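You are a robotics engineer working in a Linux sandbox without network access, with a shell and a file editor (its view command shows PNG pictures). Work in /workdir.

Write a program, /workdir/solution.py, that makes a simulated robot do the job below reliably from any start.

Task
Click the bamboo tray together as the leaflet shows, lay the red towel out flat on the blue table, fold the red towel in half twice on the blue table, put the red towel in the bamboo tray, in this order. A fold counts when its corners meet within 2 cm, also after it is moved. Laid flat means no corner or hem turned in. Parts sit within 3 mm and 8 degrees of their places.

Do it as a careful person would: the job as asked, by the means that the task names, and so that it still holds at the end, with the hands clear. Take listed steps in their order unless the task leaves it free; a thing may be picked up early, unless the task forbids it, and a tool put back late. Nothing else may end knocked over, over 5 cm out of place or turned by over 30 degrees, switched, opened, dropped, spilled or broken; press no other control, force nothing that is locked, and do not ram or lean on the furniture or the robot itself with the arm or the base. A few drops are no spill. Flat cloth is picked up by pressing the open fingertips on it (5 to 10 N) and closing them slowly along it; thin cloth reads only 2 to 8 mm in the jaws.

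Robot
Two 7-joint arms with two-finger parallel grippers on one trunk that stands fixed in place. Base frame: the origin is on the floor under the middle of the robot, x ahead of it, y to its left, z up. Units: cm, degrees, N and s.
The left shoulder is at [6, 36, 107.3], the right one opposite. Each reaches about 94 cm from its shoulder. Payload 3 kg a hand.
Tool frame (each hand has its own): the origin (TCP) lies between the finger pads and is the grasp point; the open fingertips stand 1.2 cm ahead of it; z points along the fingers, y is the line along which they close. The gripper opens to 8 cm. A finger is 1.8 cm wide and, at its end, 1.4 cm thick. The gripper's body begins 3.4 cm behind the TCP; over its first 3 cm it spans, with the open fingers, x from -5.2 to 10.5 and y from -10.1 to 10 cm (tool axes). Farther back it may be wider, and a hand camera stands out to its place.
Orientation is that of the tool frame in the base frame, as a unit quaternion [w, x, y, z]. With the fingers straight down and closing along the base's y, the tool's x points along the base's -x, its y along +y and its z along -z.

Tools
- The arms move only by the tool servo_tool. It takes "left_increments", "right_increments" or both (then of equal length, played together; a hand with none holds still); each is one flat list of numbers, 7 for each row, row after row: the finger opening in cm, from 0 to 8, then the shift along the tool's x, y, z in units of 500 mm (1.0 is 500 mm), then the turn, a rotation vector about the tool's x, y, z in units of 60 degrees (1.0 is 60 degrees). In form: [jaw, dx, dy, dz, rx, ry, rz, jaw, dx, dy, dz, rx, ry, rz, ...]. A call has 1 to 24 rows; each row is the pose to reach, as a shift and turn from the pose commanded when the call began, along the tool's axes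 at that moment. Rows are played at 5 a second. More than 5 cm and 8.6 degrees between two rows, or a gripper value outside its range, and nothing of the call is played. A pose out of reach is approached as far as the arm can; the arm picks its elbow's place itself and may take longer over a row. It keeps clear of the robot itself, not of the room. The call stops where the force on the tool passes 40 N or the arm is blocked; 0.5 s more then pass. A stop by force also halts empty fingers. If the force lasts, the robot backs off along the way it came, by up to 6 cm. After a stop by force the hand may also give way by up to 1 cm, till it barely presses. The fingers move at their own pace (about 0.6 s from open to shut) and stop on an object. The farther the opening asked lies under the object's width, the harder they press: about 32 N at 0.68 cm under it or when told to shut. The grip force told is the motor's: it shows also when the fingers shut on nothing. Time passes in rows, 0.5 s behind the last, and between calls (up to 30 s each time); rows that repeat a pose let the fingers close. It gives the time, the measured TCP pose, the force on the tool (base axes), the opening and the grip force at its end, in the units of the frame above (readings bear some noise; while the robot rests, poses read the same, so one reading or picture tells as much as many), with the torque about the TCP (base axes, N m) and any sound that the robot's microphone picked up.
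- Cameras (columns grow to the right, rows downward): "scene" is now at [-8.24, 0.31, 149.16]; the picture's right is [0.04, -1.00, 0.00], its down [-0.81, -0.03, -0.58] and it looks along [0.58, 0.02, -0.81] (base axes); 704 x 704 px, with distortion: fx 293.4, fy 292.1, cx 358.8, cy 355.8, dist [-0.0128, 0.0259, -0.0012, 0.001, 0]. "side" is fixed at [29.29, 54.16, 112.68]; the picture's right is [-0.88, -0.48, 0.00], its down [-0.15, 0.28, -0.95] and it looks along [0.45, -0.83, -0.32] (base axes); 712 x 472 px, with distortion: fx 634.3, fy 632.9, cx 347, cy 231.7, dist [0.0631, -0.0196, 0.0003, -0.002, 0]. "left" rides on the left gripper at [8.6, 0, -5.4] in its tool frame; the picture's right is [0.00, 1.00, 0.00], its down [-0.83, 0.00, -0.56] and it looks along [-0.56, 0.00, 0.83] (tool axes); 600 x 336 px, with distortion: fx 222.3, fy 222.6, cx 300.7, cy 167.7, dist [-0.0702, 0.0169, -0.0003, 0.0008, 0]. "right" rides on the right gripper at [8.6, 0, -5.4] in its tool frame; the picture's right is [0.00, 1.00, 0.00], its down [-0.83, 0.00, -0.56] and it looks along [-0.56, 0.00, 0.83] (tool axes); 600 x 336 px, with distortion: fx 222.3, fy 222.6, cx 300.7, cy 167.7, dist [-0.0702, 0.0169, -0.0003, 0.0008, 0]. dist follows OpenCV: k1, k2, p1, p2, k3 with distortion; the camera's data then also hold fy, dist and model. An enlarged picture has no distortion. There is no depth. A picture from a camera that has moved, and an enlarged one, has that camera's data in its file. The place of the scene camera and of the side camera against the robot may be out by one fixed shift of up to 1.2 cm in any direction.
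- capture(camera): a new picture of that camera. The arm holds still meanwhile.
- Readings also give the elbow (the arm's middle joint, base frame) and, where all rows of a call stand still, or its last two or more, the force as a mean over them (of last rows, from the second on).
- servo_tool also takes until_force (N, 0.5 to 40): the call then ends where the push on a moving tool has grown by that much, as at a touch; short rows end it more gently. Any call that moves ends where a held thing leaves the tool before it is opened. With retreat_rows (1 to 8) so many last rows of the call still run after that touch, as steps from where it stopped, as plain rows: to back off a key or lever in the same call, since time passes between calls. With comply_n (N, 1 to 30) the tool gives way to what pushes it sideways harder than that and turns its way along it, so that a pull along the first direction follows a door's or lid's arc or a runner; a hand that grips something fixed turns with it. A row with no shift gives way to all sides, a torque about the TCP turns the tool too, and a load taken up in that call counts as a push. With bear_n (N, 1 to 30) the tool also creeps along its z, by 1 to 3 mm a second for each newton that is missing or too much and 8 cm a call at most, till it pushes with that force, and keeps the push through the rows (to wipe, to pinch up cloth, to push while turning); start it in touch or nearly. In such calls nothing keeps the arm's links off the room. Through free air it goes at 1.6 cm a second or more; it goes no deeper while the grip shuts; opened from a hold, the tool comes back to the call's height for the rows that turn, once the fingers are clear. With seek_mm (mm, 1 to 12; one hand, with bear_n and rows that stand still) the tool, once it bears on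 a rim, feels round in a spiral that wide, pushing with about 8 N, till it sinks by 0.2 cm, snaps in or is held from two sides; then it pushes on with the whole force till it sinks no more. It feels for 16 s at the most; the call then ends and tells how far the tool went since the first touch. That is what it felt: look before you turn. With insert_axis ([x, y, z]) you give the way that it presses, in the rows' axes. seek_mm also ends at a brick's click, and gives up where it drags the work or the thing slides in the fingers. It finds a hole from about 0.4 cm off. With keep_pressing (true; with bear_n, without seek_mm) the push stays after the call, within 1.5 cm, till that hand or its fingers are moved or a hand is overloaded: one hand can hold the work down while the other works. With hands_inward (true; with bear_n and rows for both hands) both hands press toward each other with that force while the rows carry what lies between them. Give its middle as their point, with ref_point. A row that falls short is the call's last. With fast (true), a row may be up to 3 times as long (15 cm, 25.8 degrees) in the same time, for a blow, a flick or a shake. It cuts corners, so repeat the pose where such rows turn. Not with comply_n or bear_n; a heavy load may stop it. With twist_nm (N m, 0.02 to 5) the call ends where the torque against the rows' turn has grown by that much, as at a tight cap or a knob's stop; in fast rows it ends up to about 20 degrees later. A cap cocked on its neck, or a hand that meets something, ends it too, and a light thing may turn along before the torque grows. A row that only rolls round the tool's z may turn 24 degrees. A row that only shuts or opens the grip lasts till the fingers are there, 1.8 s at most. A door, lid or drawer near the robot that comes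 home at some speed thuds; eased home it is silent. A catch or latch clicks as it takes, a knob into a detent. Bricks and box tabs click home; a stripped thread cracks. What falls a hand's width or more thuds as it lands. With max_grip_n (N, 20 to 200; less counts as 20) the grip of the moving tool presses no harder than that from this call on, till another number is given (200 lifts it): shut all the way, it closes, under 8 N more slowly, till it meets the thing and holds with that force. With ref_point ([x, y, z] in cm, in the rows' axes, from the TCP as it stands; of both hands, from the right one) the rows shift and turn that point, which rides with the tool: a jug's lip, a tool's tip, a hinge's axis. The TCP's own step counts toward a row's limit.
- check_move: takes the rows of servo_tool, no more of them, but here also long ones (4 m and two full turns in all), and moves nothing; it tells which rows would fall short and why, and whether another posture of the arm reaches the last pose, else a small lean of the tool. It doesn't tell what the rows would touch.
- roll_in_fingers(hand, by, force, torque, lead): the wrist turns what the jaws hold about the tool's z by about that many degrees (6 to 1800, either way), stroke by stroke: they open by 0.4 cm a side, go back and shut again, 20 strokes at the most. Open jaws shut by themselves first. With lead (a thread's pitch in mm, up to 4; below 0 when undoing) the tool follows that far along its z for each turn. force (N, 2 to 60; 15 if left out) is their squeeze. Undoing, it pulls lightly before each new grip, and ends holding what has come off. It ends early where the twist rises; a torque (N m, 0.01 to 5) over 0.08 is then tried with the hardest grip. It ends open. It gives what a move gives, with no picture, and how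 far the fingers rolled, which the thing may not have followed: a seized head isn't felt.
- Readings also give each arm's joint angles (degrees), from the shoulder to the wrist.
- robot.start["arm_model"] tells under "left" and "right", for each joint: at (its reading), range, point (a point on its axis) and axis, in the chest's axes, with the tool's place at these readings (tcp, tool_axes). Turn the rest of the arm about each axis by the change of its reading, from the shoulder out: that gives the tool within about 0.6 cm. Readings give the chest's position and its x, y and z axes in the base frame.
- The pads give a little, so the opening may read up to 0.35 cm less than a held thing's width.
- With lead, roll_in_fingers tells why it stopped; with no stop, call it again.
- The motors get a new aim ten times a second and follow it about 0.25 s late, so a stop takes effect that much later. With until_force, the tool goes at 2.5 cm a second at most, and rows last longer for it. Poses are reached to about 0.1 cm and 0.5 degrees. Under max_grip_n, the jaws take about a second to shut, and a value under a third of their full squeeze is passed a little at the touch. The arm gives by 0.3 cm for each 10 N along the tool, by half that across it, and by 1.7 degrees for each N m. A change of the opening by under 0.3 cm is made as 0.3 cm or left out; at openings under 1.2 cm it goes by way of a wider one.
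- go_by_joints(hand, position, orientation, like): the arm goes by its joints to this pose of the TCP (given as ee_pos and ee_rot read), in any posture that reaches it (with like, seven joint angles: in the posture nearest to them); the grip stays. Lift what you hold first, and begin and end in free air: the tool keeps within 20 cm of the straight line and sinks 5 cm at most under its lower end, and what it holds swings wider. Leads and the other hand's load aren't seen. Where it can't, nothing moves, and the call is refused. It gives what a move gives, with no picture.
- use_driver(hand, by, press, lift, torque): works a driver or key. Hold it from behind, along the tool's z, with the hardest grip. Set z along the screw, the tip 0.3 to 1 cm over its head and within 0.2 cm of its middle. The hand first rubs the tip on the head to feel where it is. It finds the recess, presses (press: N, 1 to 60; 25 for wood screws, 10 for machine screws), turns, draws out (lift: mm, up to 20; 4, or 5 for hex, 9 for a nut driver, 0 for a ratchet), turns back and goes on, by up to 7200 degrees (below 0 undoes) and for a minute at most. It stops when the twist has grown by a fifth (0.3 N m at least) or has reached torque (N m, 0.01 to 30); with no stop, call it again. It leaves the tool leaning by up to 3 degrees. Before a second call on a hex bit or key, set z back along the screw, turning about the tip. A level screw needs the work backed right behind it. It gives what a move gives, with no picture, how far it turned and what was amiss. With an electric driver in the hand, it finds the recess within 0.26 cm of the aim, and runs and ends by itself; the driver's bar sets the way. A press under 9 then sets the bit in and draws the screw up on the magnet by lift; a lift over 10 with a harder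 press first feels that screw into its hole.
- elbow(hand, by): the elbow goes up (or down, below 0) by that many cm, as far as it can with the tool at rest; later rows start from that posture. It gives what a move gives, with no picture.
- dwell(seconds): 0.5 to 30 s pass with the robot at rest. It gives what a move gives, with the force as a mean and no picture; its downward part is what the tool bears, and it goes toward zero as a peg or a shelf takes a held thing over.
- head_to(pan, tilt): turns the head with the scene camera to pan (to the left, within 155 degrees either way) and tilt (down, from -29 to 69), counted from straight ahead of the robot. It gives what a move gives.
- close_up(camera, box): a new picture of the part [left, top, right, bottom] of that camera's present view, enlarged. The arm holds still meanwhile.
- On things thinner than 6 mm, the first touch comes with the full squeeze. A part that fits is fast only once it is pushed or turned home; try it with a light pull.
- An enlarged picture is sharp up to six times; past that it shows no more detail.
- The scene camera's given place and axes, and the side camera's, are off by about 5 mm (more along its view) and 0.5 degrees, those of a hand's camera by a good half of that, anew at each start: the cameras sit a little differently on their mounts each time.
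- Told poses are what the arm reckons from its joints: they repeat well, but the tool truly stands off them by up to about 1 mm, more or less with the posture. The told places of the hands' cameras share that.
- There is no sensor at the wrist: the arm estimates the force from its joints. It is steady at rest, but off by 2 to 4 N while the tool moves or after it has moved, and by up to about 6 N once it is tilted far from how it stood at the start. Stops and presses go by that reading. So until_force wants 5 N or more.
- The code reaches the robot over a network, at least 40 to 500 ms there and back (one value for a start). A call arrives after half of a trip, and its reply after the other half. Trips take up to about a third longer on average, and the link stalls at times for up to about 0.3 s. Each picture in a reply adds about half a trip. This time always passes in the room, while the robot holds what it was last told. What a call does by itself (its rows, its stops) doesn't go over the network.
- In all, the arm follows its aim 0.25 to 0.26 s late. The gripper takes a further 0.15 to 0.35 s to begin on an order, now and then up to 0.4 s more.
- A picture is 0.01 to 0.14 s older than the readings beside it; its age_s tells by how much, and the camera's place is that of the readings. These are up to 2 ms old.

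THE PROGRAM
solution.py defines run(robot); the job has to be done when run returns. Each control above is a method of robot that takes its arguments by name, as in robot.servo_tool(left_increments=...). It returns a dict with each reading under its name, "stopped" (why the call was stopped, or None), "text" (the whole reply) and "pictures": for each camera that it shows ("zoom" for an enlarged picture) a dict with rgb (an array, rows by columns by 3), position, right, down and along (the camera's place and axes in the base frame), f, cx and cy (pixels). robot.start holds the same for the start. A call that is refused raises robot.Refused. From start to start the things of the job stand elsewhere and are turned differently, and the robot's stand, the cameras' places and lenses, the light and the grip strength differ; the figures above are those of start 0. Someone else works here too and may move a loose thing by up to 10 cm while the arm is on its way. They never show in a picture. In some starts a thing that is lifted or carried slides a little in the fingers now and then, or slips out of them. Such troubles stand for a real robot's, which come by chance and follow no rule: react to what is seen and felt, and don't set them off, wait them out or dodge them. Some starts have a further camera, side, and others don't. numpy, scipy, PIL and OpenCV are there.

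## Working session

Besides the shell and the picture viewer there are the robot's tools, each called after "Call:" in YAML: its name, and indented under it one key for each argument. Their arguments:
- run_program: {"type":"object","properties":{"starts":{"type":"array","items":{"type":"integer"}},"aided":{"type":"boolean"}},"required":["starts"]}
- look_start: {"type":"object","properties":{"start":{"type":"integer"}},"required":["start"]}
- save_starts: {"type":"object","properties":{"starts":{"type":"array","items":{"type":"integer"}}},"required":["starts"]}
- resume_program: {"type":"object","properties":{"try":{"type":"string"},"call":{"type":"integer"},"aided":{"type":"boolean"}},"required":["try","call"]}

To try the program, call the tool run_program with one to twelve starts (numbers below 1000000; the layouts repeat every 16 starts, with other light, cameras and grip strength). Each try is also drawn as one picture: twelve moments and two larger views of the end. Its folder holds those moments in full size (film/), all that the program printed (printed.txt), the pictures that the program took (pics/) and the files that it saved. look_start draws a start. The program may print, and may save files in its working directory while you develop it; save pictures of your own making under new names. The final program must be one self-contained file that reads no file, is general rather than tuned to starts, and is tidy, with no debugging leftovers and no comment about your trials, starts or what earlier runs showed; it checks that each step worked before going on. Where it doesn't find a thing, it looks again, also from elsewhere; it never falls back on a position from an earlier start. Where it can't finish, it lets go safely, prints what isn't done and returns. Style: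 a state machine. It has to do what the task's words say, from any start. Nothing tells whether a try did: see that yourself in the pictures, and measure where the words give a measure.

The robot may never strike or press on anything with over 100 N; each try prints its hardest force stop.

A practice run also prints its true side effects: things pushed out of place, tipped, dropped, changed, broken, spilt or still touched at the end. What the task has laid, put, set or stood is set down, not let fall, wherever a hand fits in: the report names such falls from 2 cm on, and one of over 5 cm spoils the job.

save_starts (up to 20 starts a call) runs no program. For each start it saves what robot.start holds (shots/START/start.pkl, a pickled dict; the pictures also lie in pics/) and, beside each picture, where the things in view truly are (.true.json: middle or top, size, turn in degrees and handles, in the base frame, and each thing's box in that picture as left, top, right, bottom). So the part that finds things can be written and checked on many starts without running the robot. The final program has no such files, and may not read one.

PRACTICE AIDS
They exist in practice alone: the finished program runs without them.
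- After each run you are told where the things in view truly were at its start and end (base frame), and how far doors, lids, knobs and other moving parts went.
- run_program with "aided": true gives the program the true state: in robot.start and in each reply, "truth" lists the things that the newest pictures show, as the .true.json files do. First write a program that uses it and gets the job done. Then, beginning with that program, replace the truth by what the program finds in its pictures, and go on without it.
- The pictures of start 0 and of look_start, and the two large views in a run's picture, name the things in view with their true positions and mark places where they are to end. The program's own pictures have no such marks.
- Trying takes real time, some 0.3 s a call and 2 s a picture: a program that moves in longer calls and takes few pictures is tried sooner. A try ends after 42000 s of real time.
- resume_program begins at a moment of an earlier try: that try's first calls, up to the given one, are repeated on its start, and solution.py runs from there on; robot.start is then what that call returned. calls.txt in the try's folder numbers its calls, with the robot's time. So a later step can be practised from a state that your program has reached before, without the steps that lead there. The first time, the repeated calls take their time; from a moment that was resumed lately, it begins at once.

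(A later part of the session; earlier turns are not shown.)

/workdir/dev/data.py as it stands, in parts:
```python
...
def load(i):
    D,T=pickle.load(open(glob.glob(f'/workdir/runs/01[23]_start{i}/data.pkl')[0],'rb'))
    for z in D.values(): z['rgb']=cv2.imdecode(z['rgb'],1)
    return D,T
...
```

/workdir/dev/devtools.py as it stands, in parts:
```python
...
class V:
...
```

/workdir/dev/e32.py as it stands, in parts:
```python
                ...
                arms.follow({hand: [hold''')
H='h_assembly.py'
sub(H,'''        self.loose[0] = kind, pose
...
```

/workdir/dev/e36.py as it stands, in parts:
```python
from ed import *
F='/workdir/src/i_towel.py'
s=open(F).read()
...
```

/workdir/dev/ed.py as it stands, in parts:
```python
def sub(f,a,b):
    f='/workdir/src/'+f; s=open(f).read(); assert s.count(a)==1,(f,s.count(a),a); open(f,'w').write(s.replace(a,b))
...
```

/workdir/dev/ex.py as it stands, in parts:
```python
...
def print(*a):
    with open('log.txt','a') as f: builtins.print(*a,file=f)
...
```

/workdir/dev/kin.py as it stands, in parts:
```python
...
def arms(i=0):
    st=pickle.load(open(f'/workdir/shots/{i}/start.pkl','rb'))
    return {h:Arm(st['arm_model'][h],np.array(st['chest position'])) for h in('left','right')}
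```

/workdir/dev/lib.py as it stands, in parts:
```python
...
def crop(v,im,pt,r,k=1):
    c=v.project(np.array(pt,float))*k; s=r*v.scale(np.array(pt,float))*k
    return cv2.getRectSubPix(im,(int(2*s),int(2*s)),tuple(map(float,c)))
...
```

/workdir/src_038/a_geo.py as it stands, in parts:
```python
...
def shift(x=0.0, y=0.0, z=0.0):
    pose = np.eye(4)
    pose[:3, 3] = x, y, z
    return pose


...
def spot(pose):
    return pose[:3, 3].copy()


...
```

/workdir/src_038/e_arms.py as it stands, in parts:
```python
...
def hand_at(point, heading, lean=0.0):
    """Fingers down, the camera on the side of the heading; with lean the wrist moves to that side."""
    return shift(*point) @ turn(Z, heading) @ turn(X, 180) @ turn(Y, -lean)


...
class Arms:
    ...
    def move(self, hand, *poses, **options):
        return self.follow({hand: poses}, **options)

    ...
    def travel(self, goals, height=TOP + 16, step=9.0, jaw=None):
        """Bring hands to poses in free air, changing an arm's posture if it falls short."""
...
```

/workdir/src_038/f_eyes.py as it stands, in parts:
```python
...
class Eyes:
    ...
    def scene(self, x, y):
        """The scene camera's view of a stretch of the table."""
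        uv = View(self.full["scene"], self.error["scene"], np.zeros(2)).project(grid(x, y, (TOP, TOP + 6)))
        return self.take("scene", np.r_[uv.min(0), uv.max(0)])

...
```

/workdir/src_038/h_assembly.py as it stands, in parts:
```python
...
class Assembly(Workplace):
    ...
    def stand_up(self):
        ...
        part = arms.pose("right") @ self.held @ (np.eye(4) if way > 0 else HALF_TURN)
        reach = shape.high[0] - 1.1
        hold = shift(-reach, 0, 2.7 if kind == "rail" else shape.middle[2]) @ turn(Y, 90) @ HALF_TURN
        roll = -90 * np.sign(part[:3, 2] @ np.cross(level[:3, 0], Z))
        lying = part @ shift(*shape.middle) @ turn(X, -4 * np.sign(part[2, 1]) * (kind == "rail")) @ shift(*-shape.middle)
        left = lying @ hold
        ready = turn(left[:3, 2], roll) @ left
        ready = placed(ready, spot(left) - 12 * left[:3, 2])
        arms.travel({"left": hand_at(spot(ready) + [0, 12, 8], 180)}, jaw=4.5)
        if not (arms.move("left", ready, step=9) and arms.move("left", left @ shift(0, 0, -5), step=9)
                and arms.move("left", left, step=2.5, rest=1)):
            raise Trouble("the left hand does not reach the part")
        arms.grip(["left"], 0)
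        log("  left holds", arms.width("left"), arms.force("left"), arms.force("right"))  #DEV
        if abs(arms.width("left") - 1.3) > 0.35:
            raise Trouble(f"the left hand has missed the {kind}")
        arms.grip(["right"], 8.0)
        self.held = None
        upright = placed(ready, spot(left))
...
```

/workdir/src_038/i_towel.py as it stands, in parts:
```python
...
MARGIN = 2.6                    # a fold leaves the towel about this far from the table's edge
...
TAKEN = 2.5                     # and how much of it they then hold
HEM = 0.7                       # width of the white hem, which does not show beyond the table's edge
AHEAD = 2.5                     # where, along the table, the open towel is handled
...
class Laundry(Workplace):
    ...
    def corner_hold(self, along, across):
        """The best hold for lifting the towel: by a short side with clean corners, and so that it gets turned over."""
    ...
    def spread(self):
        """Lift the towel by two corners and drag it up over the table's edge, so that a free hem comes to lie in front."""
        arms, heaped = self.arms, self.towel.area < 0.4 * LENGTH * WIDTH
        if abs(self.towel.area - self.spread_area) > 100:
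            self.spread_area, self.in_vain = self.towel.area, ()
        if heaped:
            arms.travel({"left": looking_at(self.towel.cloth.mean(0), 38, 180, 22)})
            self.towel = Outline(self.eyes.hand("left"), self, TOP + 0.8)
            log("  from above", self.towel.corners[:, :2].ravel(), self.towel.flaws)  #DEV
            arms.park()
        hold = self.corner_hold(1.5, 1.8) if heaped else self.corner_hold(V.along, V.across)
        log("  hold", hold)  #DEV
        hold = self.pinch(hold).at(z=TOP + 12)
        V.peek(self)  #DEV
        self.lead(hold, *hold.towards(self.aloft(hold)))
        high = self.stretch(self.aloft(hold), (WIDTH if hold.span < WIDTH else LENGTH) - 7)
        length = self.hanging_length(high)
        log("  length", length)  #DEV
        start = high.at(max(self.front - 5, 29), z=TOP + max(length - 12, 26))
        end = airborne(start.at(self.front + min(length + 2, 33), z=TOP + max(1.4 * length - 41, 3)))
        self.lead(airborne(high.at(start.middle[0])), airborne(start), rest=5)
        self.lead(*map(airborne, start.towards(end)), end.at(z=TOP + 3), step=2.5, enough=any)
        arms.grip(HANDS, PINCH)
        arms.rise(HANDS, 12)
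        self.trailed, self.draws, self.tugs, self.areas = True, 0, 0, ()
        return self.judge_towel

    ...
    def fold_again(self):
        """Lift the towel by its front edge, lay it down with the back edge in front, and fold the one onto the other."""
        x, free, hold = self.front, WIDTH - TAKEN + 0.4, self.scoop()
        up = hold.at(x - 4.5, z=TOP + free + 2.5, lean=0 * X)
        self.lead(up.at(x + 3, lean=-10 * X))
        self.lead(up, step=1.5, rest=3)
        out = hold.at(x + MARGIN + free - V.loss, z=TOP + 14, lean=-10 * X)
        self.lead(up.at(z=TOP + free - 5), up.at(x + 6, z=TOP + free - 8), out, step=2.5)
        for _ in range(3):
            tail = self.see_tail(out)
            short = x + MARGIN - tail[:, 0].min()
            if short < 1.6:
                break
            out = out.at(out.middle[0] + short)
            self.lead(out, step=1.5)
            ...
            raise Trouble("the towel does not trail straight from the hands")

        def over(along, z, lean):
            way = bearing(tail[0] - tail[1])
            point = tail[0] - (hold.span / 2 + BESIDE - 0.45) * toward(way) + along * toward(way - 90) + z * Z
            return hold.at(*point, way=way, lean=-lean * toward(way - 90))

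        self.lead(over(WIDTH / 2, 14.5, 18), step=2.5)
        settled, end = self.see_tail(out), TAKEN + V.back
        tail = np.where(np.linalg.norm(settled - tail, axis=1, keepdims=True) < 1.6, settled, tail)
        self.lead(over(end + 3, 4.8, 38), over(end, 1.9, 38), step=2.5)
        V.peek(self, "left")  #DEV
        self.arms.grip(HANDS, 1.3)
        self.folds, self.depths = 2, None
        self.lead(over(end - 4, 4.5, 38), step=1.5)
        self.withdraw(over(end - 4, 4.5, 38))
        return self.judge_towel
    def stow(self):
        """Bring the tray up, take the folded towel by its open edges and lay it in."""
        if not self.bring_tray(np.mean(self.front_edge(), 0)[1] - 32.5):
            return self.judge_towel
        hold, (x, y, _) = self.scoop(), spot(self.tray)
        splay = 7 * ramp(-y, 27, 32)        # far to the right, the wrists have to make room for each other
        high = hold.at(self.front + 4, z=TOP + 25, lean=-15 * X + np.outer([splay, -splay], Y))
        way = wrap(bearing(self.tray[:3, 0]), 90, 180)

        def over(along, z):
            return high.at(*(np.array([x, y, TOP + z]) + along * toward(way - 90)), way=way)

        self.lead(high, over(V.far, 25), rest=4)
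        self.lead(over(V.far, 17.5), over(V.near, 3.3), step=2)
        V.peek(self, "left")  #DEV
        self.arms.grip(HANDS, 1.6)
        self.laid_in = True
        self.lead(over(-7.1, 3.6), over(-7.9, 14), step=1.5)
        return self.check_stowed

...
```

```bash
cd /workdir; ls shots | head -50 | tr '\n' ' '; python3 - <<'E'
import glob,json
for d in sorted(glob.glob('shots/*'))[:20]:
    f=glob.glob(d+'/pics/*scene.true.json')
    if not f: continue
    t=json.load(open(f[0]))
    ts=t if isinstance(t,list) else t.get('things',t)
    for o in ts:
        if 'block' in str(o.get('name')): print(d,o)
E
```

```text
0 1 10 100 1002 1004 11 114 116 12 13 130 132 14 146 148 15 16 162 164 17 178 18 180 19 2 20 21 22 23 24 25 26 27 28 29 3 30 31 32 34 36 4 40 48 5 50 500004 500006 52 shots/0 {'name': 'name block', 'centre': [67.9, -29.5, 76.1], 'size': [8.0, 1.2, 4.2], 'yaw': -69.0, 'tilt': 0, 'foot_top_z': [74.0, 78.2], 'box': [441, 296, 465, 312]}
shots/1 {'name': 'name block', 'centre': [56.6, -13.0, 76.1], 'size': [8.0, 1.2, 4.2], 'yaw': -89.0, 'tilt': 0, 'foot_top_z': [74.0, 78.2], 'box': [374, 332, 403, 345]}
shots/10 {'name': 'name block', 'centre': [80.6, -15.3, 76.1], 'size': [8.0, 1.2, 4.2], 'yaw': 27.0, 'tilt': 0, 'foot_top_z': [74.0, 78.2], 'box': [372, 326, 386, 346]}
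shots/100 {'name': 'name block', 'centre': [72.2, -3.0, 76.1], 'size': [8.0, 1.2, 4.2], 'yaw': -103.0, 'tilt': 0, 'foot_top_z': [74.0, 78.2], 'box': [369, 242, 398, 256]}
shots/1002 {'name': 'name block', 'centre': [80.6, -15.3, 76.1], 'size': [8.0, 1.2, 4.2], 'yaw': 27.0, 'tilt': 0, 'foot_top_z': [74.0, 78.2], 'box': [385, 351, 401, 374]}
shots/1004 {'name': 'name block', 'centre': [48.2, 6.2, 76.1], 'size': [8.0, 1.2, 4.2], 'yaw': -33.0, 'tilt': 0, 'foot_top_z': [74.0, 78.2], 'box': [332, 342, 349, 368]}
shots/11 {'name': 'name block', 'centre': [84.3, -12.3, 76.1], 'size': [8.0, 1.2, 4.2], 'yaw': 156.0, 'tilt': 0, 'foot_top_z': [74.0, 78.2], 'box': [389, 252, 400, 273]}
shots/114 {'name': 'name block', 'centre': [71.9, -3.6, 76.2], 'size': [8.0, 1.2, 4.2], 'yaw': -118.0, 'tilt': 1, 'foot_top_z': [74.0, 78.3], 'box': [365, 293, 390, 311]}
shots/116 {'name': 'name block', 'centre': [72.2, -3.0, 76.1], 'size': [8.0, 1.2, 4.2], 'yaw': -103.0, 'tilt': 0, 'foot_top_z': [74.0, 78.2], 'box': [358, 319, 379, 329]}
shots/12 {'name': 'name block', 'centre': [48.2, 6.2, 76.1], 'size': [8.0, 1.2, 4.2], 'yaw': -33.0, 'tilt': 0, 'foot_top_z': [74.0, 78.2], 'box': [326, 331, 343, 356]}
shots/13 {'name': 'name block', 'centre': [74.1, 3.6, 76.1], 'size': [8.0, 1.2, 4.2], 'yaw': 92.0, 'tilt': 0, 'foot_top_z': [74.0, 78.2], 'box': [358, 299, 381, 310]}
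shots/130 {'name': 'name block', 'centre': [71.9, -3.6, 76.2], 'size': [8.0, 1.2, 4.2], 'yaw': -118.0, 'tilt': 1, 'foot_top_z': [74.0, 78.3], 'box': [360, 386, 381, 401]}
shots/132 {'name': 'name block', 'centre': [72.2, -3.0, 76.1], 'size': [8.0, 1.2, 4.2], 'yaw': -103.0, 'tilt': 0, 'foot_top_z': [74.0, 78.2], 'box': [349, 323, 374, 335]}
shots/14 {'name': 'name block', 'centre': [72.6, -15.4, 76.1], 'size': [8.0, 1.2, 4.2], 'yaw': 92.0, 'tilt': 0, 'foot_top_z': [74.0, 78.2], 'box': [379, 324, 402, 335]}
shots/146 {'name': 'name block', 'centre': [71.9, -3.6, 76.2], 'size': [8.0, 1.2, 4.2], 'yaw': -118.0, 'tilt': 1, 'foot_top_z': [74.0, 78.3], 'box': [363, 333, 382, 347]}
shots/148 {'name': 'name block', 'centre': [72.2, -3.0, 76.1], 'size': [8.0, 1.2, 4.2], 'yaw': -103.0, 'tilt': 0, 'foot_top_z': [74.0, 78.2], 'box': [352, 290, 377, 302]}
shots/15 {'name': 'name block', 'centre': [62.4, -28.2, 76.1], 'size': [8.0, 1.2, 4.2], 'yaw': 123.0, 'tilt': 0, 'foot_top_z': [74.0, 78.2], 'box': [424, 317, 448, 341]}
shots/16 {'name': 'name block', 'centre': [67.9, -29.5, 76.1], 'size': [8.0, 1.2, 4.2], 'yaw': -69.0, 'tilt': 0, 'foot_top_z': [74.0, 78.2], 'box': [440, 310, 467, 328]}
shots/162 {'name': 'name block', 'centre': [71.9, -3.6, 76.2], 'size': [8.0, 1.2, 4.2], 'yaw': -118.0, 'tilt': 1, 'foot_top_z': [74.0, 78.3], 'box': [359, 329, 381, 344]}
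shots/164 {'name': 'name block', 'centre': [72.2, -3.0, 76.1], 'size': [8.0, 1.2, 4.2], 'yaw': -103.0, 'tilt': 0, 'foot_top_z': [74.0, 78.2], 'box': [356, 321, 378, 331]}
```

```bash
cd /workdir; python3 - <<'E'
from PIL import Image
import glob,json
W=Image.new('RGB',(1200,300))
for k,s in enumerate((1,13,14,100)):
    f=glob.glob(f'shots/{s}/pics/*scene.true.json')[0]
    t=json.load(open(f)); ts=t if isinstance(t,list) else t.get('things',t)
    o=[o for o in ts if 'block' in o['name']][0]
    l,tp,r,b=o['box']; cx,cy=(l+r)//2,(tp+b)//2
    im=Image.open(f.replace('.true.json','.png')).convert('RGB').crop((cx-22,cy-22,cx+22,cy+22)).resize((300,300),Image.BICUBIC)
    W.paste(im,(300*k,0)); print(s,o['yaw'])
W.save('dev/m.png')
E
```

```text
1 -89.0
13 92.0
14 92.0
100 -103.0
```

View /workdir/dev/m.png

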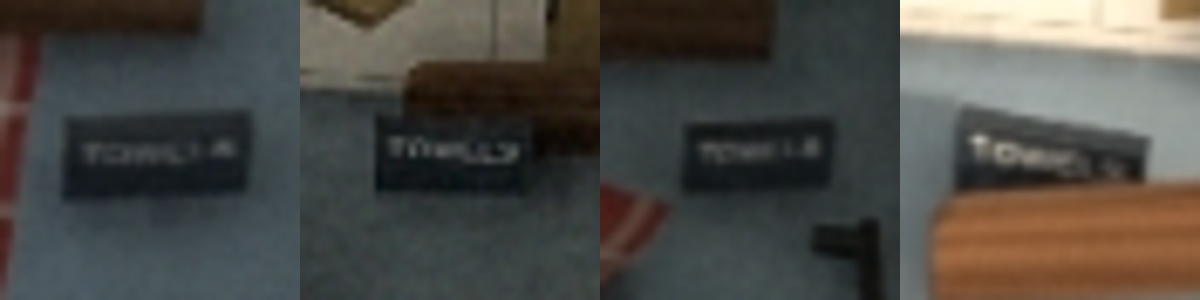

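```bash
cd /workdir; cat src/e_arms.py; cat dev/devtools.py | sed -n 1,200p | grep -n "class V" -A40
```

```text
# ---------------------------------------------------------------- arms

EASY_POSTURE = [-27, -42, 0, 155, 0, 67, -26]       # of a parked arm


def hand_at(point, heading, lean=0.0):
    """Fingers down, the camera on the side of the heading; with lean the wrist moves to that side."""
    return shift(*point) @ turn(Z, heading) @ turn(X, 180) @ turn(Y, -lean)


def tips_at(point, heading, lean=np.zeros(3)):
    """The fingertips at a point; lean is a level vector, in degrees, along which the wrist leans over."""
    return motion(np.r_[point, np.cross(Z, lean)]) @ hand_at(TIP * Z, heading)


def tips(pose):
    return carry(pose, TIP * Z)


def raised(pose, height):
    return shift(0, 0, height) @ pose


def shoulder(hand):
    return np.array([6.0, 36.0 * SIDE[hand], 107.3])


def slant(pose):
    """The rotation vector that tips a tool from straight down to its direction."""
    axis = np.cross(-Z, pose[:3, 2])
    return unit(axis + 1e-9 * X) * np.degrees(np.arccos(np.clip(-pose[2, 2], -1, 1)))


def winding(hand, pose):
    """How far the wrist is wound outward from the camera facing its shoulder; about -120 to 210 is in reach."""
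    upright = motion(np.r_[0, 0, 0, -slant(pose)]) @ pose
    return wrap(-SIDE[hand] * (bearing(upright[:3, 0]) - bearing(shoulder(hand) - spot(pose))), 45)


def outreach(hand, pose):
    """From the shoulder to the wrist."""
    return carry(pose, -21 * Z) - shoulder(hand)


def strain(hand, pose):
    """Zero for a pose that the arm reaches with ease, about 1 at its limits."""
    stretch = np.linalg.norm(outreach(hand, pose))
    return (max(0, stretch - 72, 31 - stretch) / 5) ** 2 + max(0, (abs(winding(hand, pose) - 45) - 120) / 35) ** 2


def reaching(hand, point):
    """How a wrist has to lean toward its shoulder for the fingertips to reach a point with ease."""
    way = unit((shoulder(hand) - point) * [1, 1, 0])
    return way * next((lean for lean in range(0, 70, 2)
                       if np.linalg.norm(outreach(hand, tips_at(point, 0, lean * way))) < 74), 70)


def fingers(opening):
    inner = opening / 2
    return [Prism([(-1.05, side * y, z) for y, z in ((inner, TIP), (inner + 1.4, TIP), (inner + 2.6, -3.4), (inner, -3.4))],
                  2.1 * X) for side in (1, -1)]


def touching(pose, opening):
    """A pose raised or lowered till its lowest fingertip just meets the table."""
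    return raised(pose, TOP - carry(pose, grid((-0.9, 0.9), (-opening / 2 - 1.4, opening / 2 + 1.4), [TIP]))[:, 2].min())


def hand_shape(opening):
    return Shape([box((-5.2, 5.2), (-10.1, 10.1), (-10, -3.4)), box((5, 10.5), (-2.5, 2.5), (-10, -3.4)),
                  box((-5.5, 5.5), (-5.5, 5.5), (-28, -10)), *fingers(opening)], pitch=0.8)


def gap(shape, pose, others):
    """The least distance from a shape to other things (shape, pose); below zero where they overlap."""
    least = np.inf
    for other, other_pose in others:
        between = inverse(other_pose) @ pose
        least = min(least, other.distance(carry(between, shape.points)).min(),
                    shape.distance(carry(inverse(between), other.points)).min())
    return least


class Arms:
    """Moves the hands through poses of the base frame."""

    def __init__(self, robot):
        self.robot, self.reading = robot, robot.start
        self.jaw = dict.fromkeys(HANDS, 8.0)
        self.clicks = 0             # how often something was heard to click home

    def pose(self, hand):
        pose = shift(*self.reading[hand + "_ee_pos"])
        pose[:3, :3] = Rotation.from_quat(np.roll(self.reading[hand + "_ee_rot"], -1)).as_matrix()
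        return pose

    def width(self, hand):
        return self.reading[hand + "_gripper_width"]

    def force(self, hand): return np.array(self.reading[hand + "_wrist_force"])  #DEV
    def increments(self, plan):
        return {hand + "_increments": [float(value) for jaw, pose in rows
                                       for value in (jaw, *difference(self.pose(hand), pose) / np.repeat([50, 60], 3))]
                for hand, rows in plan.items()}

    def play(self, plan, **options):
        """One call of rows (opening, pose) for each hand in the plan; tells whether it ran to its end."""
        self.reading = self.robot.servo_tool(**self.increments(plan), **options)
        self.jaw.update({hand: rows[-1][0] for hand, rows in plan.items()})
        self.clicks += bool(re.search("heard:.*(snap|click)", self.reading["text"]))
        note(self, plan, options)  #DEV
        if "left the tool" in (self.reading["stopped"] or ""):
            raise Slip("what the hand held has slipped out of it")
        return not self.reading["stopped"]

    def follow(self, paths, step=4.5, jaw=None, rest=0, **options):
        """Lead hands through their lists of poses, all together; tells whether they arrived."""
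        self.jaw.update({hand: jaw for hand in paths if jaw is not None})
        limits = np.array([step, 20.0 if step > 5 else 8.0])
        if step > 5:
            options["fast"] = True
        waypoints = list(zip(*paths.values()))
        while waypoints:
            now, rows = [self.pose(hand) for hand in paths], []
            for goals in waypoints:
                count = max(1, *(int(np.ceil((apart(a, b) / limits).max() - 0.05)) for a, b in zip(now, goals)))
                rows += [[a @ motion(difference(a, b) * (k + 1) / count) for a, b in zip(now, goals)]
                         for k in range(count)]
                now = goals
            rows += rows[-1:] * rest if len(rows) + rest <= 24 else []
            rows, waypoints = rows[:24], rows[24:]
            plan = {hand: [(self.jaw[hand], row[k]) for row in rows] for k, hand in enumerate(paths)}
            if not self.play(plan, **options):
                return False
            slack = [6, 20] if waypoints else [0.8, 3]
            if any(np.any(apart(self.pose(hand), plan[hand][-1][1]) > slack) for hand in paths):
                return False
        return True

    def can_follow(self, paths):
        """Whether the robot reckons that the hands get through their poses; nothing moves."""
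        plan = {hand: [(self.jaw[hand], pose) for pose in poses] for hand, poses in paths.items()}
        try:
            text = self.robot.check_move(**self.increments(plan))["text"]
            if "fall short" in text: log("    check", text[:330])  #DEV
            return "fall short" not in text
        except self.robot.Refused as refusal:
            log("    check refused", refusal)  #DEV
            return False

    def move(self, hand, *poses, **options):
        return self.follow({hand: poses}, **options)

    def rise(self, hands, height, **options):
        return self.follow({hand: [raised(self.pose(hand), height)] for hand in hands}, **options)

    def grip(self, hands, opening, **options):
        self.play({hand: [(opening, self.pose(hand))] for hand in hands}, **options)

    def route(self, hand, goal, height):
        """Poses up to a height, across with the wrist unwinding the way it can, and down to the goal."""
        start = self.pose(hand)
        a, b = (np.r_[spot(pose)[:2], max(height, pose[2, 3]), slant(pose), winding(hand, pose)] for pose in (start, goal))
        poses = []
        for share in np.linspace(0, 1, 4):
            state = a + (b - a) * share
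            heading = bearing(shoulder(hand) - state[:3]) - SIDE[hand] * state[6]
            poses.append(motion(state[:6]) @ hand_at((0, 0, 0), heading))
        return poses + [goal]

    def travel(self, goals, height=TOP + 16, step=9.0, jaw=None):
        """Bring hands to poses in free air, changing an arm's posture if it falls short."""
        if not self.follow({hand: self.route(hand, goal, height) for hand, goal in goals.items()}, step, jaw, rest=1):
            if self.reading["stopped"]:
                raise Trouble("a hand was stopped on its way: " + self.reading["stopped"])
        for hand, goal in goals.items():
            if np.any(apart(self.pose(hand), goal) > [0.8, 3]) and not self.move(hand, goal):
                self.rise([hand], max(0, height + 6 - self.pose(hand)[2, 3]))
                self.repose(hand, raised(goal, max(0, height + 6 - goal[2, 3])))
                if not self.move(hand, goal):
                    raise Trouble(f"the {hand} hand does not reach its goal")

    def repose(self, hand, goal, like=None):
        """Go to a pose by the joints, which frees an arm from an awkward posture."""
        w_last = Rotation.from_matrix(goal[:3, :3]).as_quat()
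        try:
            self.reading = self.robot.go_by_joints(hand=hand, position=spot(goal).tolist(),
                                                   orientation=np.roll(w_last, 1).tolist(), **({"like": like} if like else {}))
            note(self, {}, "joints")  #DEV
        except self.robot.Refused as refusal:
            raise Trouble(f"the {hand} arm finds no posture: {refusal}")

    def reach_out(self, hand):
        """Swing an elbow forward over its shoulder; led round the outside, it could not follow the hand inward."""
        self.repose(hand, hand_at((68, 36 * SIDE[hand], 100), 180), [0, 17, 0, 106, 0, 57, 0])

    def park(self, hands=HANDS, jaw=None):
        """Take hands out to the sides, clear of the table and of the scene camera's view."""
        goals, step = {hand: hand_at((35, 50 * SIDE[hand], 108), 180) for hand in hands}, 9
        for hand, goal in goals.items():
            if abs(self.reading[hand + "_joint angles"][0]) > 100 and self.reading[hand + "_elbow"][2] < 120:
                log("  low elbow", hand, self.reading[hand + "_elbow"], self.reading[hand + "_joint angles"])  #DEV
                step = 3
                self.rise([hand], max(0, TOP + 20 - self.pose(hand)[2, 3]), step=step)
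                with contextlib.suppress(Trouble):
                    self.repose(hand, goal, EASY_POSTURE)
        away = {hand: goal for hand, goal in goals.items() if np.any(apart(self.pose(hand), goal) > [1, 3])}
        if away:
            self.travel(away, TOP + 22, step, jaw)
        for hand, goal in goals.items():
            twisted = np.abs(np.subtract(self.reading[hand + "_joint angles"], EASY_POSTURE)).max() > 60
            if twisted or SIDE[hand] * self.reading[hand + "_elbow"][1] < 27:
                self.repose(hand, goal, EASY_POSTURE)
33:class V:
34-    press=10; loss=7.2; back=0.15; unpinch=1; along=3.0; across=4.5; far=10.0; near=-5.3; x1=57; z1=20; x2=60; peeks=True
35-    @staticmethod
36-    def peek(job,hand=None):
37-        if not V.peeks: return
38-        if hand: view=job.eyes.take(hand,(170,110,430,336))
39-        else: view=job.eyes.take('scene',(130,80,570,520))
40-        log('   peek',view.n,[tips(job.arms.pose(h)) for h in HANDS],*true_towel(view))
41-    @staticmethod
42-    def tail(job):
43-        if not V.peeks: return
44-        y=tips(job.arms.pose('left'))[1]-10; view=job.eyes.scene((job.front-8,job.front+30),(y-22,y+22))
45-        log('   tail',view.n,*true_towel(view))
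46-    @staticmethod
47-    def finish(job):
48-        x,y,_=spot(job.tray); view=job.eyes.scene((x-22,x+22),(y-22,y+22)); log('FINAL',view.n,spot(job.tray),*true_towel(view))
49-    t0=None; cap=400
50-    @staticmethod
51-    def begin(job):
52-        if V.t0 is None: V.t0=LOGT[0]; log('CLOTH begins')
53-    @staticmethod
54-    def over(job):
55-        if V.t0 is not None and LOGT[0]>V.t0+V.cap: log('CAPPED'); return True
```

```bash
cd /workdir; cat src/g_place.py src/f_eyes.py; grep -n "TROUBLE" -B8 runs/038_start366/log.txt | cut -c1-220 | head -60
```

```text
# ---------------------------------------------------------------- the workplace

# The leaflet's steps: the part and where it sits in the tray's frame.
SITES = [("board", shift(15.4, 0, FLOOR) @ turn(Z, 90)),
         ("block", shift(-15.4, 0, FLOOR) @ turn(Z, 90)),
         ("rail", shift(0, 11.7, RIM)),
         ("rail", shift(0, -11.7, RIM))]
SURE = 1.0                      # score of a thing that is seen well
HALF_TURN = turn(Z, 180)


class Workplace:
    """What is known of the table and the things on it, and the states that find them."""

    def __init__(self, robot):
        self.arms = Arms(robot)
        self.eyes = Eyes(robot, self.arms)
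        self.table = self.leaflet = self.tray = None
        self.seated = []            # indices of the sites that are done
        self.loose = []             # (kind, pose) of the parts on the table, the next one first
        self.held = None            # pose of the held part in the frame of the right tool

    @property
    def front(self):
        return self.table[0, 3]

    def bare(self, points, margin):
        """Which points lie on the table, in front of the leaflet or beside it."""
        local = carry(inverse(self.leaflet), points)
        return on_table(self.table, points, margin) & ((local[..., 0] < -margin) | (np.abs(local[..., 1]) > 23 + margin))

    def seated_parts(self):
        return [(SHAPES[SITES[k][0]], self.tray @ SITES[k][1]) for k in self.seated]

    def surroundings(self, loose):
        return [(BEHIND_LEAFLET, self.leaflet)] + [(SHAPES[kind], pose) for kind, pose in loose]

    def obstacles(self):
        """All that a hand must keep clear of, but for the next part."""
        return self.surroundings(self.loose[1:]) + [(TRAY_WALLS, self.tray)] + self.seated_parts()

    def own_hand(self):
        return Shape(fingers(self.arms.width("right")), pitch=2), self.arms.pose("right")

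    def look_round(self):
        """Find the table, the leaflet and the tray with the scene camera."""
        self.arms.park(jaw=8.0)
        for pan, tilt in ((0, 42), (-12, 46), (8, 38)):
            self.eyes.aim_head(pan, tilt)
            view = self.eyes.scene((26, 118), (-84, 74))
            self.table, table_score = find_table(view)
            self.leaflet, _ = find_leaflet(view, self.table)
            self.tray, tray_score = find_tray(view, self.table)
            log("table", table_score, spot(self.table), "tray", tray_score)  #DEV
            if table_score > 0.5 and tray_score > SURE:
                return self.calibrate
        raise Trouble("the table and the tray are not in sight")

    def tray_in(self, view, hidden_by=()):
        """The tray's pose in a view, near its last one or as far off as someone may have moved it."""
        found = [search(view, TRAY, [self.tray @ turn(Z, yaw) for yaw in np.linspace(-1.5 * reach, 1.5 * reach, count)],
                        cells((-reach, reach + 0.1), (-reach, reach + 0.1), step), view.colour("tray"), step, 1, hidden_by)
                 for reach, count, step in ((2, 5, 0.25), (12, 13, 0.6))]
        pose, score = max(found, key=lambda item: item[1])
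        log("  tray in view", view.n, score, difference(self.tray, pose)[[0, 1, 5]], versus(view, "tray", pose))  #DEV
        if score < SURE:
            raise Trouble("the tray is not where it was")
        return pose

    def follow_tray(self):
        """Check with the scene camera whether the tray still stands where it did."""
        x, y, _ = spot(self.tray)
        pose = self.tray_in(self.eyes.scene((x - 30, x + 30), (y - 30, y + 30)), self.seated_parts())
        if np.any(apart(pose, self.tray) > [0.8, 2]):
            self.tray = pose

    def calibrate(self):
        """Learn the mounting errors of the right hand's camera and the scene camera from the tray."""
        views, middle = [], np.minimum(spot(self.tray), [66, 99, 99])
        for distance, heading, lean, aside in ((40, 180, -10, (0, 4)), (28, 100, -15, (0, 0)),
                                               (28, 260, 10, (0, 0)), (20, 320, 0, (-8, 0))):
            self.arms.travel({"right": looking_at(middle + [*aside, RIM], distance, heading, lean)})
            views.append((self.eyes.hand("right"), [self.own_hand()]))
        self.tray = self.tray_in(*views[0])
        numbers, shares = fit(lambda n: [(view, view.told @ motion(n[:6]), TRAY, slid(self.tray, n[6:]), hidden)
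                                         for view, hidden in views],
                              np.array([0.3, 0.3, 0.5, 0.35, 0.35, 0.35, 1, 1, 2]), (16, 10, 6, 4, 2.5, 1.5))
        log("calibrated", numbers[:6], np.array(shares), versus(views[0][0], "tray", slid(self.tray, numbers[6:])))  #DEV
        if min(shares) < 0.5:
            return self.look_round
        self.eyes.error["right"], self.tray = numbers[:6], slid(self.tray, numbers[6:])
        self.arms.park(["right"])
        view = self.eyes.scene((26, 118), (-84, 74))
        numbers, shares = fit(lambda n: [(view, view.told @ motion(n[:6]), shape, pose, ()) for shape, pose in
                                         ((TRAY, self.tray), (TABLE, slid(self.table, n[6:])))],
                              np.array([0.9, 0.9, 0.9, 0.5, 0.5, 0.5, 2, 2, 0.2]), (9, 6, 4, 2.5, 1.5))
        log("scene", numbers[:6], np.array(shares), spot(slid(self.table, numbers[6:])))  #DEV
        if shares[0] < 0.5:
            return self.look_round
        self.eyes.error["scene"], self.table = numbers[:6], slid(self.table, numbers[6:])
        view.camera = view.told @ motion(numbers[:6])
        self.leaflet, _ = find_leaflet(view, self.table)
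        self.calibrated = True
        return self.carry_on

    def way_is_clear(self, goal):
        way = np.r_[spot(goal)[:2] - spot(self.tray)[:2], wrap(bearing(goal[:3, 0]) - bearing(self.tray[:3, 0]))]
        others = self.surroundings(self.loose)
        least = min(1.5, gap(TRAY, self.tray, others) - 0.1)
        return all(gap(TRAY, slid(self.tray, way * share), others) > least for share in np.linspace(0.1, 1, 10))

    def slide_tray(self, goal):
        """Take the tray by a side (its rail, once that is on) and slide it to a pose."""
        arms = self.arms
        grips = [shift(*spot(SITES[k][1])) @ hand_at((0, 0, 3.0 if k in self.seated else -0.2), heading)
                 for k in (2, 3) for heading in (0, 180)]
        swing = wrap(bearing(goal[:3, 0]) - bearing(self.tray[:3, 0]))
        others = self.surroundings(self.loose)

        def cost(grip):
            wound = abs(winding("right", goal @ grip) - winding("right", self.tray @ grip) - swing) > 120
            return 9 * wound + sum(strain("right", tray @ grip) + max(0, 1 - gap(hand_shape(4), tray @ grip, others))
                                   for tray in (self.tray, goal))

        grip = min(grips, key=cost)
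        arms.travel({"right": raised(self.tray @ grip, 14)}, jaw=4.5)
        self.tray = self.tray_in(self.eyes.hand("right"), [self.own_hand(), *self.seated_parts()])
        arms.move("right", raised(self.tray @ grip, 3))
        if not arms.move("right", self.tray @ grip, step=1.5, until_force=10):
            raise Trouble("the hand does not get down to the tray")
        arms.grip(["right"], 0)
        if abs(arms.width("right") - 1.4) > 0.35:
            raise Trouble("the tray is not in the fingers")
        way = np.r_[spot(goal)[:2] - spot(self.tray)[:2], wrap(bearing(goal[:3, 0]) - bearing(self.tray[:3, 0]))]
        arms.move("right", *(slid(self.tray, way * share) @ grip for share in np.linspace(0.1, 1, 10)), step=2)
        self.tray = slid(self.tray, way)
        arms.grip(["right"], 4.5)
        arms.rise(["right"], 14)
        self.tray = self.tray_in(self.eyes.hand("right"), [self.own_hand(), *self.seated_parts()])


# ---------------------------------------------------------------- cameras

class Eyes:
    """Takes pictures and keeps what is learnt about each camera: its mounting error and the table's tint."""

    def __init__(self, robot, arms):
        self.robot, self.arms = robot, arms
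        self.error = {camera: np.zeros(6) for camera in ("scene", *HANDS)}
        self.tint, self.full = {}, dict(robot.start["pictures"])

    def aim_head(self, pan, tilt):
        self.robot.head_to(pan=pan, tilt=tilt)
        self.full["scene"] = self.robot.capture(camera="scene")["pictures"]["scene"]

    def take(self, camera, corners=None):
        height, width = self.full[camera]["rgb"].shape[:2]
        corners = np.clip([0, 0, width, height] if corners is None else corners, 0, [width, height] * 2)
        reply = self.robot.close_up(camera=camera, box=[int(value) for value in corners])
        view = View(reply["pictures"]["zoom"], self.error[camera], self.tint.get(camera))
        self.tint[camera] = view.tint
        keep(self, camera, view, reply)  #DEV
        return view

    def scene(self, x, y):
        """The scene camera's view of a stretch of the table."""
        uv = View(self.full["scene"], self.error["scene"], np.zeros(2)).project(grid(x, y, (TOP, TOP + 6)))
        return self.take("scene", np.r_[uv.min(0), uv.max(0)])

    def hand(self, hand):
        self.arms.reading = self.robot.dwell(seconds=0.5)
        return self.take(hand, (70, 0, 530, 258))


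def looking_at(point, distance, heading, lean):
    """The pose of a hand whose camera has a point in the middle of its picture."""
    pose = hand_at((0, 0, 0), heading, lean)
    return placed(pose, np.asarray(point) - carry(pose, np.array([8.6, 0, -5.4]) + distance * np.array([-0.37, 0, 0.93])))
91- 237.3   effort 0.00
92- 237.3 == pick 3 0
93- 237.3   grasp 0.01 room 4.75 3.60 [58.18 -3.7  75.35] [0. 0. 0.] -27.14
94- 244.2   close 35 1.25 [-0.27 -0.01  0.  ] err [-0.04  0.06 -0.22] yaw -0.4 tilt 94/94.0
95- 244.2   grasp 0.01 room 4.75 3.60 [58.46 -3.77 75.35] [0. 0. 0.] -26.98
96- 250.9   gripped 1.16 33.80 [-1.8 -0.1  1.2]
97- 252.5 == stand_up 3 0
98- 266.9      ! {} ['stopped in row 4 (right hand): the force on the tool passed its limit at 54 N (the readings are from after the'] [('left', array([3.08, 1.09]))] [('left', [59.33, 3.13, 89.95], [10, 32, 7, 124, 118,
99: 266.9 TROUBLE the left hand does not reach the part
--
105- 290.9 == pick 3 0
106- 290.9   grasp 0.04 room 1.85 3.60 [ 66.33 -34.88  75.95] [0. 0. 0.] 80.25
107- 296.3   close 38 0.91 [-0.29  0.04 -0.39] err [-0.05 -0.76 -0.43] yaw 87.9 tilt 90/94.0
108- 296.3   near 38 (np.float64(0.92), array([ 68.82, -34.99,  75.6 ]), np.True_, 'err [-0.05 -0.76 -0.43] yaw 87.6 tilt 90/94.0')
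109- 296.3   grasp 0.04 room 1.66 3.60 [ 65.84 -34.81  75.95] [0. 0. 0.] 85.80
110- 303.4   gripped 1.19 33.80 [-0.5 -0.1 -0.2]
111- 305.0 == stand_up 3 0
112- 318.0      ! {} [] [('left', array([0.99, 0.62]))] [('left', [59.71, 1.09, 90.27], [-18, 41, 40, 120, 109, 57, -76])]
113: 318.0 TROUBLE the left hand does not reach the part
```

```bash
cd /workdir/dev; cat ed.py; cat g1.py | head -40; python3 - <<'E'
from ed import *
E
```

```text
def sub(f,a,b):
    f='/workdir/src/'+f; s=open(f).read(); assert s.count(a)==1,(f,s.count(a),a); open(f,'w').write(s.replace(a,b))
def between(f,a,b,new):
    f='/workdir/src/'+f; s=open(f).read(); i=s.index(a); j=s.index(b,i+1) if b else len(s); open(f,'w').write(s[:i]+new+s[j:])
"""g1.py RUN: true corners from fold 1 on, relative to the bottom tail corner"""
from lib import *
import re
for run in sorted(glob.glob(f'/workdir/runs/{sys.argv[1]}_start*')):
    if len(sys.argv)>2 and run.split('start')[1] not in sys.argv[2:]: continue
    R=records(run); L=open(run+'/log.txt').read(); print('==',run[14:])
    for m in re.finditer(r'  (towel|out|peek) (\d+)|FINAL (\d+)',L):
        r=R[int(m[2] or m[3])]; t=[t for t in r['truth'] if t['name']=='red towel']
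        if not t: continue
        C=np.array(t[0]['own_corners'])
        if max(np.linalg.norm(C[0]-C[3]),np.linalg.norm(C[1]-C[2]))>5: continue
        f=lambda v:'(%4.1f %4.1f)'%tuple(v[:2])
        print('  %-5s %3d  c0 %s z%.1f  3-0 %s  2-1 %s  1-0 %s  2-3 %s'%(m[1] or 'FINAL',r['n'],f(C[0]),C[0,2],f(C[3]-C[0]),f(C[2]-C[1]),f(C[1]-C[0]),f(C[2]-C[3])), 'tips',f(tips(r['pose']['left'])) if m[1]=='out' else '')
```

```bash
cd /workdir/dev; python3 - <<'E'
from ed import *
sub('h_assembly.py','''        arms.travel({"left": hand_at(spot(ready) + [0, 12, 8], 180)}, jaw=4.5)
        if not (arms.move("left", ready, step=9) and arms.move("left", left @ shift(0, 0, -5), step=9)
                and arms.move("left", left, step=2.5, rest=1)):''','''        arms.travel({"left": hand_at(spot(ready) + [0, 12, 8], 180)}, jaw=5.8 if kind == "rail" else 4.5)
        if not (arms.move("left", ready, step=9) and arms.move("left", left @ shift(0, 0, -5), step=9, rest=1)
                and arms.move("left", left, step=2.5, rest=1, until_force=14)):''')
sub('i_towel.py','self.corner_hold(V.along, V.across)','self.corner_hold(3.0, 4.5)')
sub('i_towel.py','x + MARGIN + free - V.loss','x + MARGIN + free - SAG')
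sub('i_towel.py','TAKEN + V.back','TAKEN - CREEP')
sub('i_towel.py','over(V.far, 25)','over(10, 25)')
sub('i_towel.py','over(V.far, 17.5), over(V.near, 3.3)','over(10, 17.5), over(-5.3, 3.3)')
sub('i_towel.py','''HEM = 0.7 ''','''SAG = 7.2                       # length that is lost in the curve of cloth trailing from raised hands
CREEP = 0.75                    # how far an upper layer draws back once it is let go
HEM = 0.7 ''')
E
python3 build.py final; python3 dry.py q 2>&1 | tail -5; cd ..; python3 dev/build.py x1.py; cat dev/x1.py; python3 dev/g1.py 038 | grep -A1 "==\|FINAL" | grep "==\|FINAL"
```

```text
unused [] [] []
unbound []
== draw_to_edge 123
== fold_again 135
== draw_to_edge 170
== stow 182
182 {('lay_out', 'left'): (np.float64(6.0), array([28., 25., 79.]), 63), ('lay_out', 'right'): (np.float64(3.7), array([ 28., -21.,  79.]), 55), ('fold_again', 'left'): (np.float64(0.7), array([28., 11., 87.]), 42)}
def run(robot):
    import time
    t=time.time(); h=int(np.asarray(robot.start['pictures']['scene']['rgb'],np.int64).sum())
    V.cap=480; V.peeks=False; log('variant',0)
    try: Job(robot).work()
    except Exception as e: log(traceback.format_exc()[-700:])
    log('END real',time.time()-t,'cpu',time.process_time())
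== 038_start352
  FINAL  59  c0 (49.5 -10.8) z75.0  3-0 ( 1.0  0.4)  2-1 ( 0.1  0.1)  1-0 ( 0.8  0.1)  2-3 (-0.1 -0.2) tips 
== 038_start353
  FINAL  47  c0 (39.9 -21.0) z75.0  3-0 ( 0.8  0.3)  2-1 ( 0.1  0.1)  1-0 ( 0.5  0.1)  2-3 (-0.2 -0.1) tips 
== 038_start355
  FINAL  75  c0 (45.5 -15.1) z74.9  3-0 ( 0.2  0.5)  2-1 ( 0.3 -0.1)  1-0 ( 0.3  0.6)  2-3 ( 0.4  0.0) tips 
== 038_start356
  FINAL  52  c0 (39.7 -16.4) z74.7  3-0 ( 0.2 -0.5)  2-1 (-0.4 -0.5)  1-0 ( 1.1 -0.1)  2-3 ( 0.5 -0.1) tips 
== 038_start358
  FINAL  62  c0 (45.0 -12.7) z74.7  3-0 ( 0.2 -0.6)  2-1 (-0.7 -0.6)  1-0 ( 2.3  0.4)  2-3 ( 1.4  0.4) tips 
== 038_start359
  FINAL  59  c0 (40.3 -16.5) z74.7  3-0 ( 0.2 -0.4)  2-1 (-0.9 -0.5)  1-0 ( 1.7  0.1)  2-3 ( 0.6  0.0) tips 
== 038_start361
  FINAL  60  c0 (44.9 -12.3) z74.7  3-0 ( 0.1 -0.4)  2-1 (-0.8 -0.6)  1-0 ( 2.3  0.2)  2-3 ( 1.4  0.0) tips 
== 038_start362
  FINAL  61  c0 (43.8 -12.1) z75.1  3-0 ( 0.3 -0.3)  2-1 (-0.8 -0.7)  1-0 ( 2.3  0.1)  2-3 ( 1.2 -0.3) tips 
== 038_start363
  FINAL  52  c0 (44.4 -11.4) z74.7  3-0 ( 0.2 -0.6)  2-1 (-0.7 -0.6)  1-0 ( 2.0  0.0)  2-3 ( 1.1  0.0) tips 
== 038_start365
  FINAL  60  c0 (45.3 -11.9) z74.7  3-0 ( 0.3 -0.3)  2-1 (-1.1 -0.6)  1-0 ( 2.1  0.0)  2-3 ( 0.7 -0.3) tips 
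== 038_start366
  FINAL  62  c0 (49.5 -10.1) z74.9  3-0 ( 0.8  0.3)  2-1 ( 0.0  0.0)  1-0 ( 0.7  0.2)  2-3 (-0.1 -0.1) tips 
== 038_start367
  FINAL  54  c0 (45.0 -13.1) z74.7  3-0 ( 0.3 -0.7)  2-1 (-1.0 -1.0)  1-0 ( 2.0  0.2)  2-3 ( 0.7 -0.1) tips 
```

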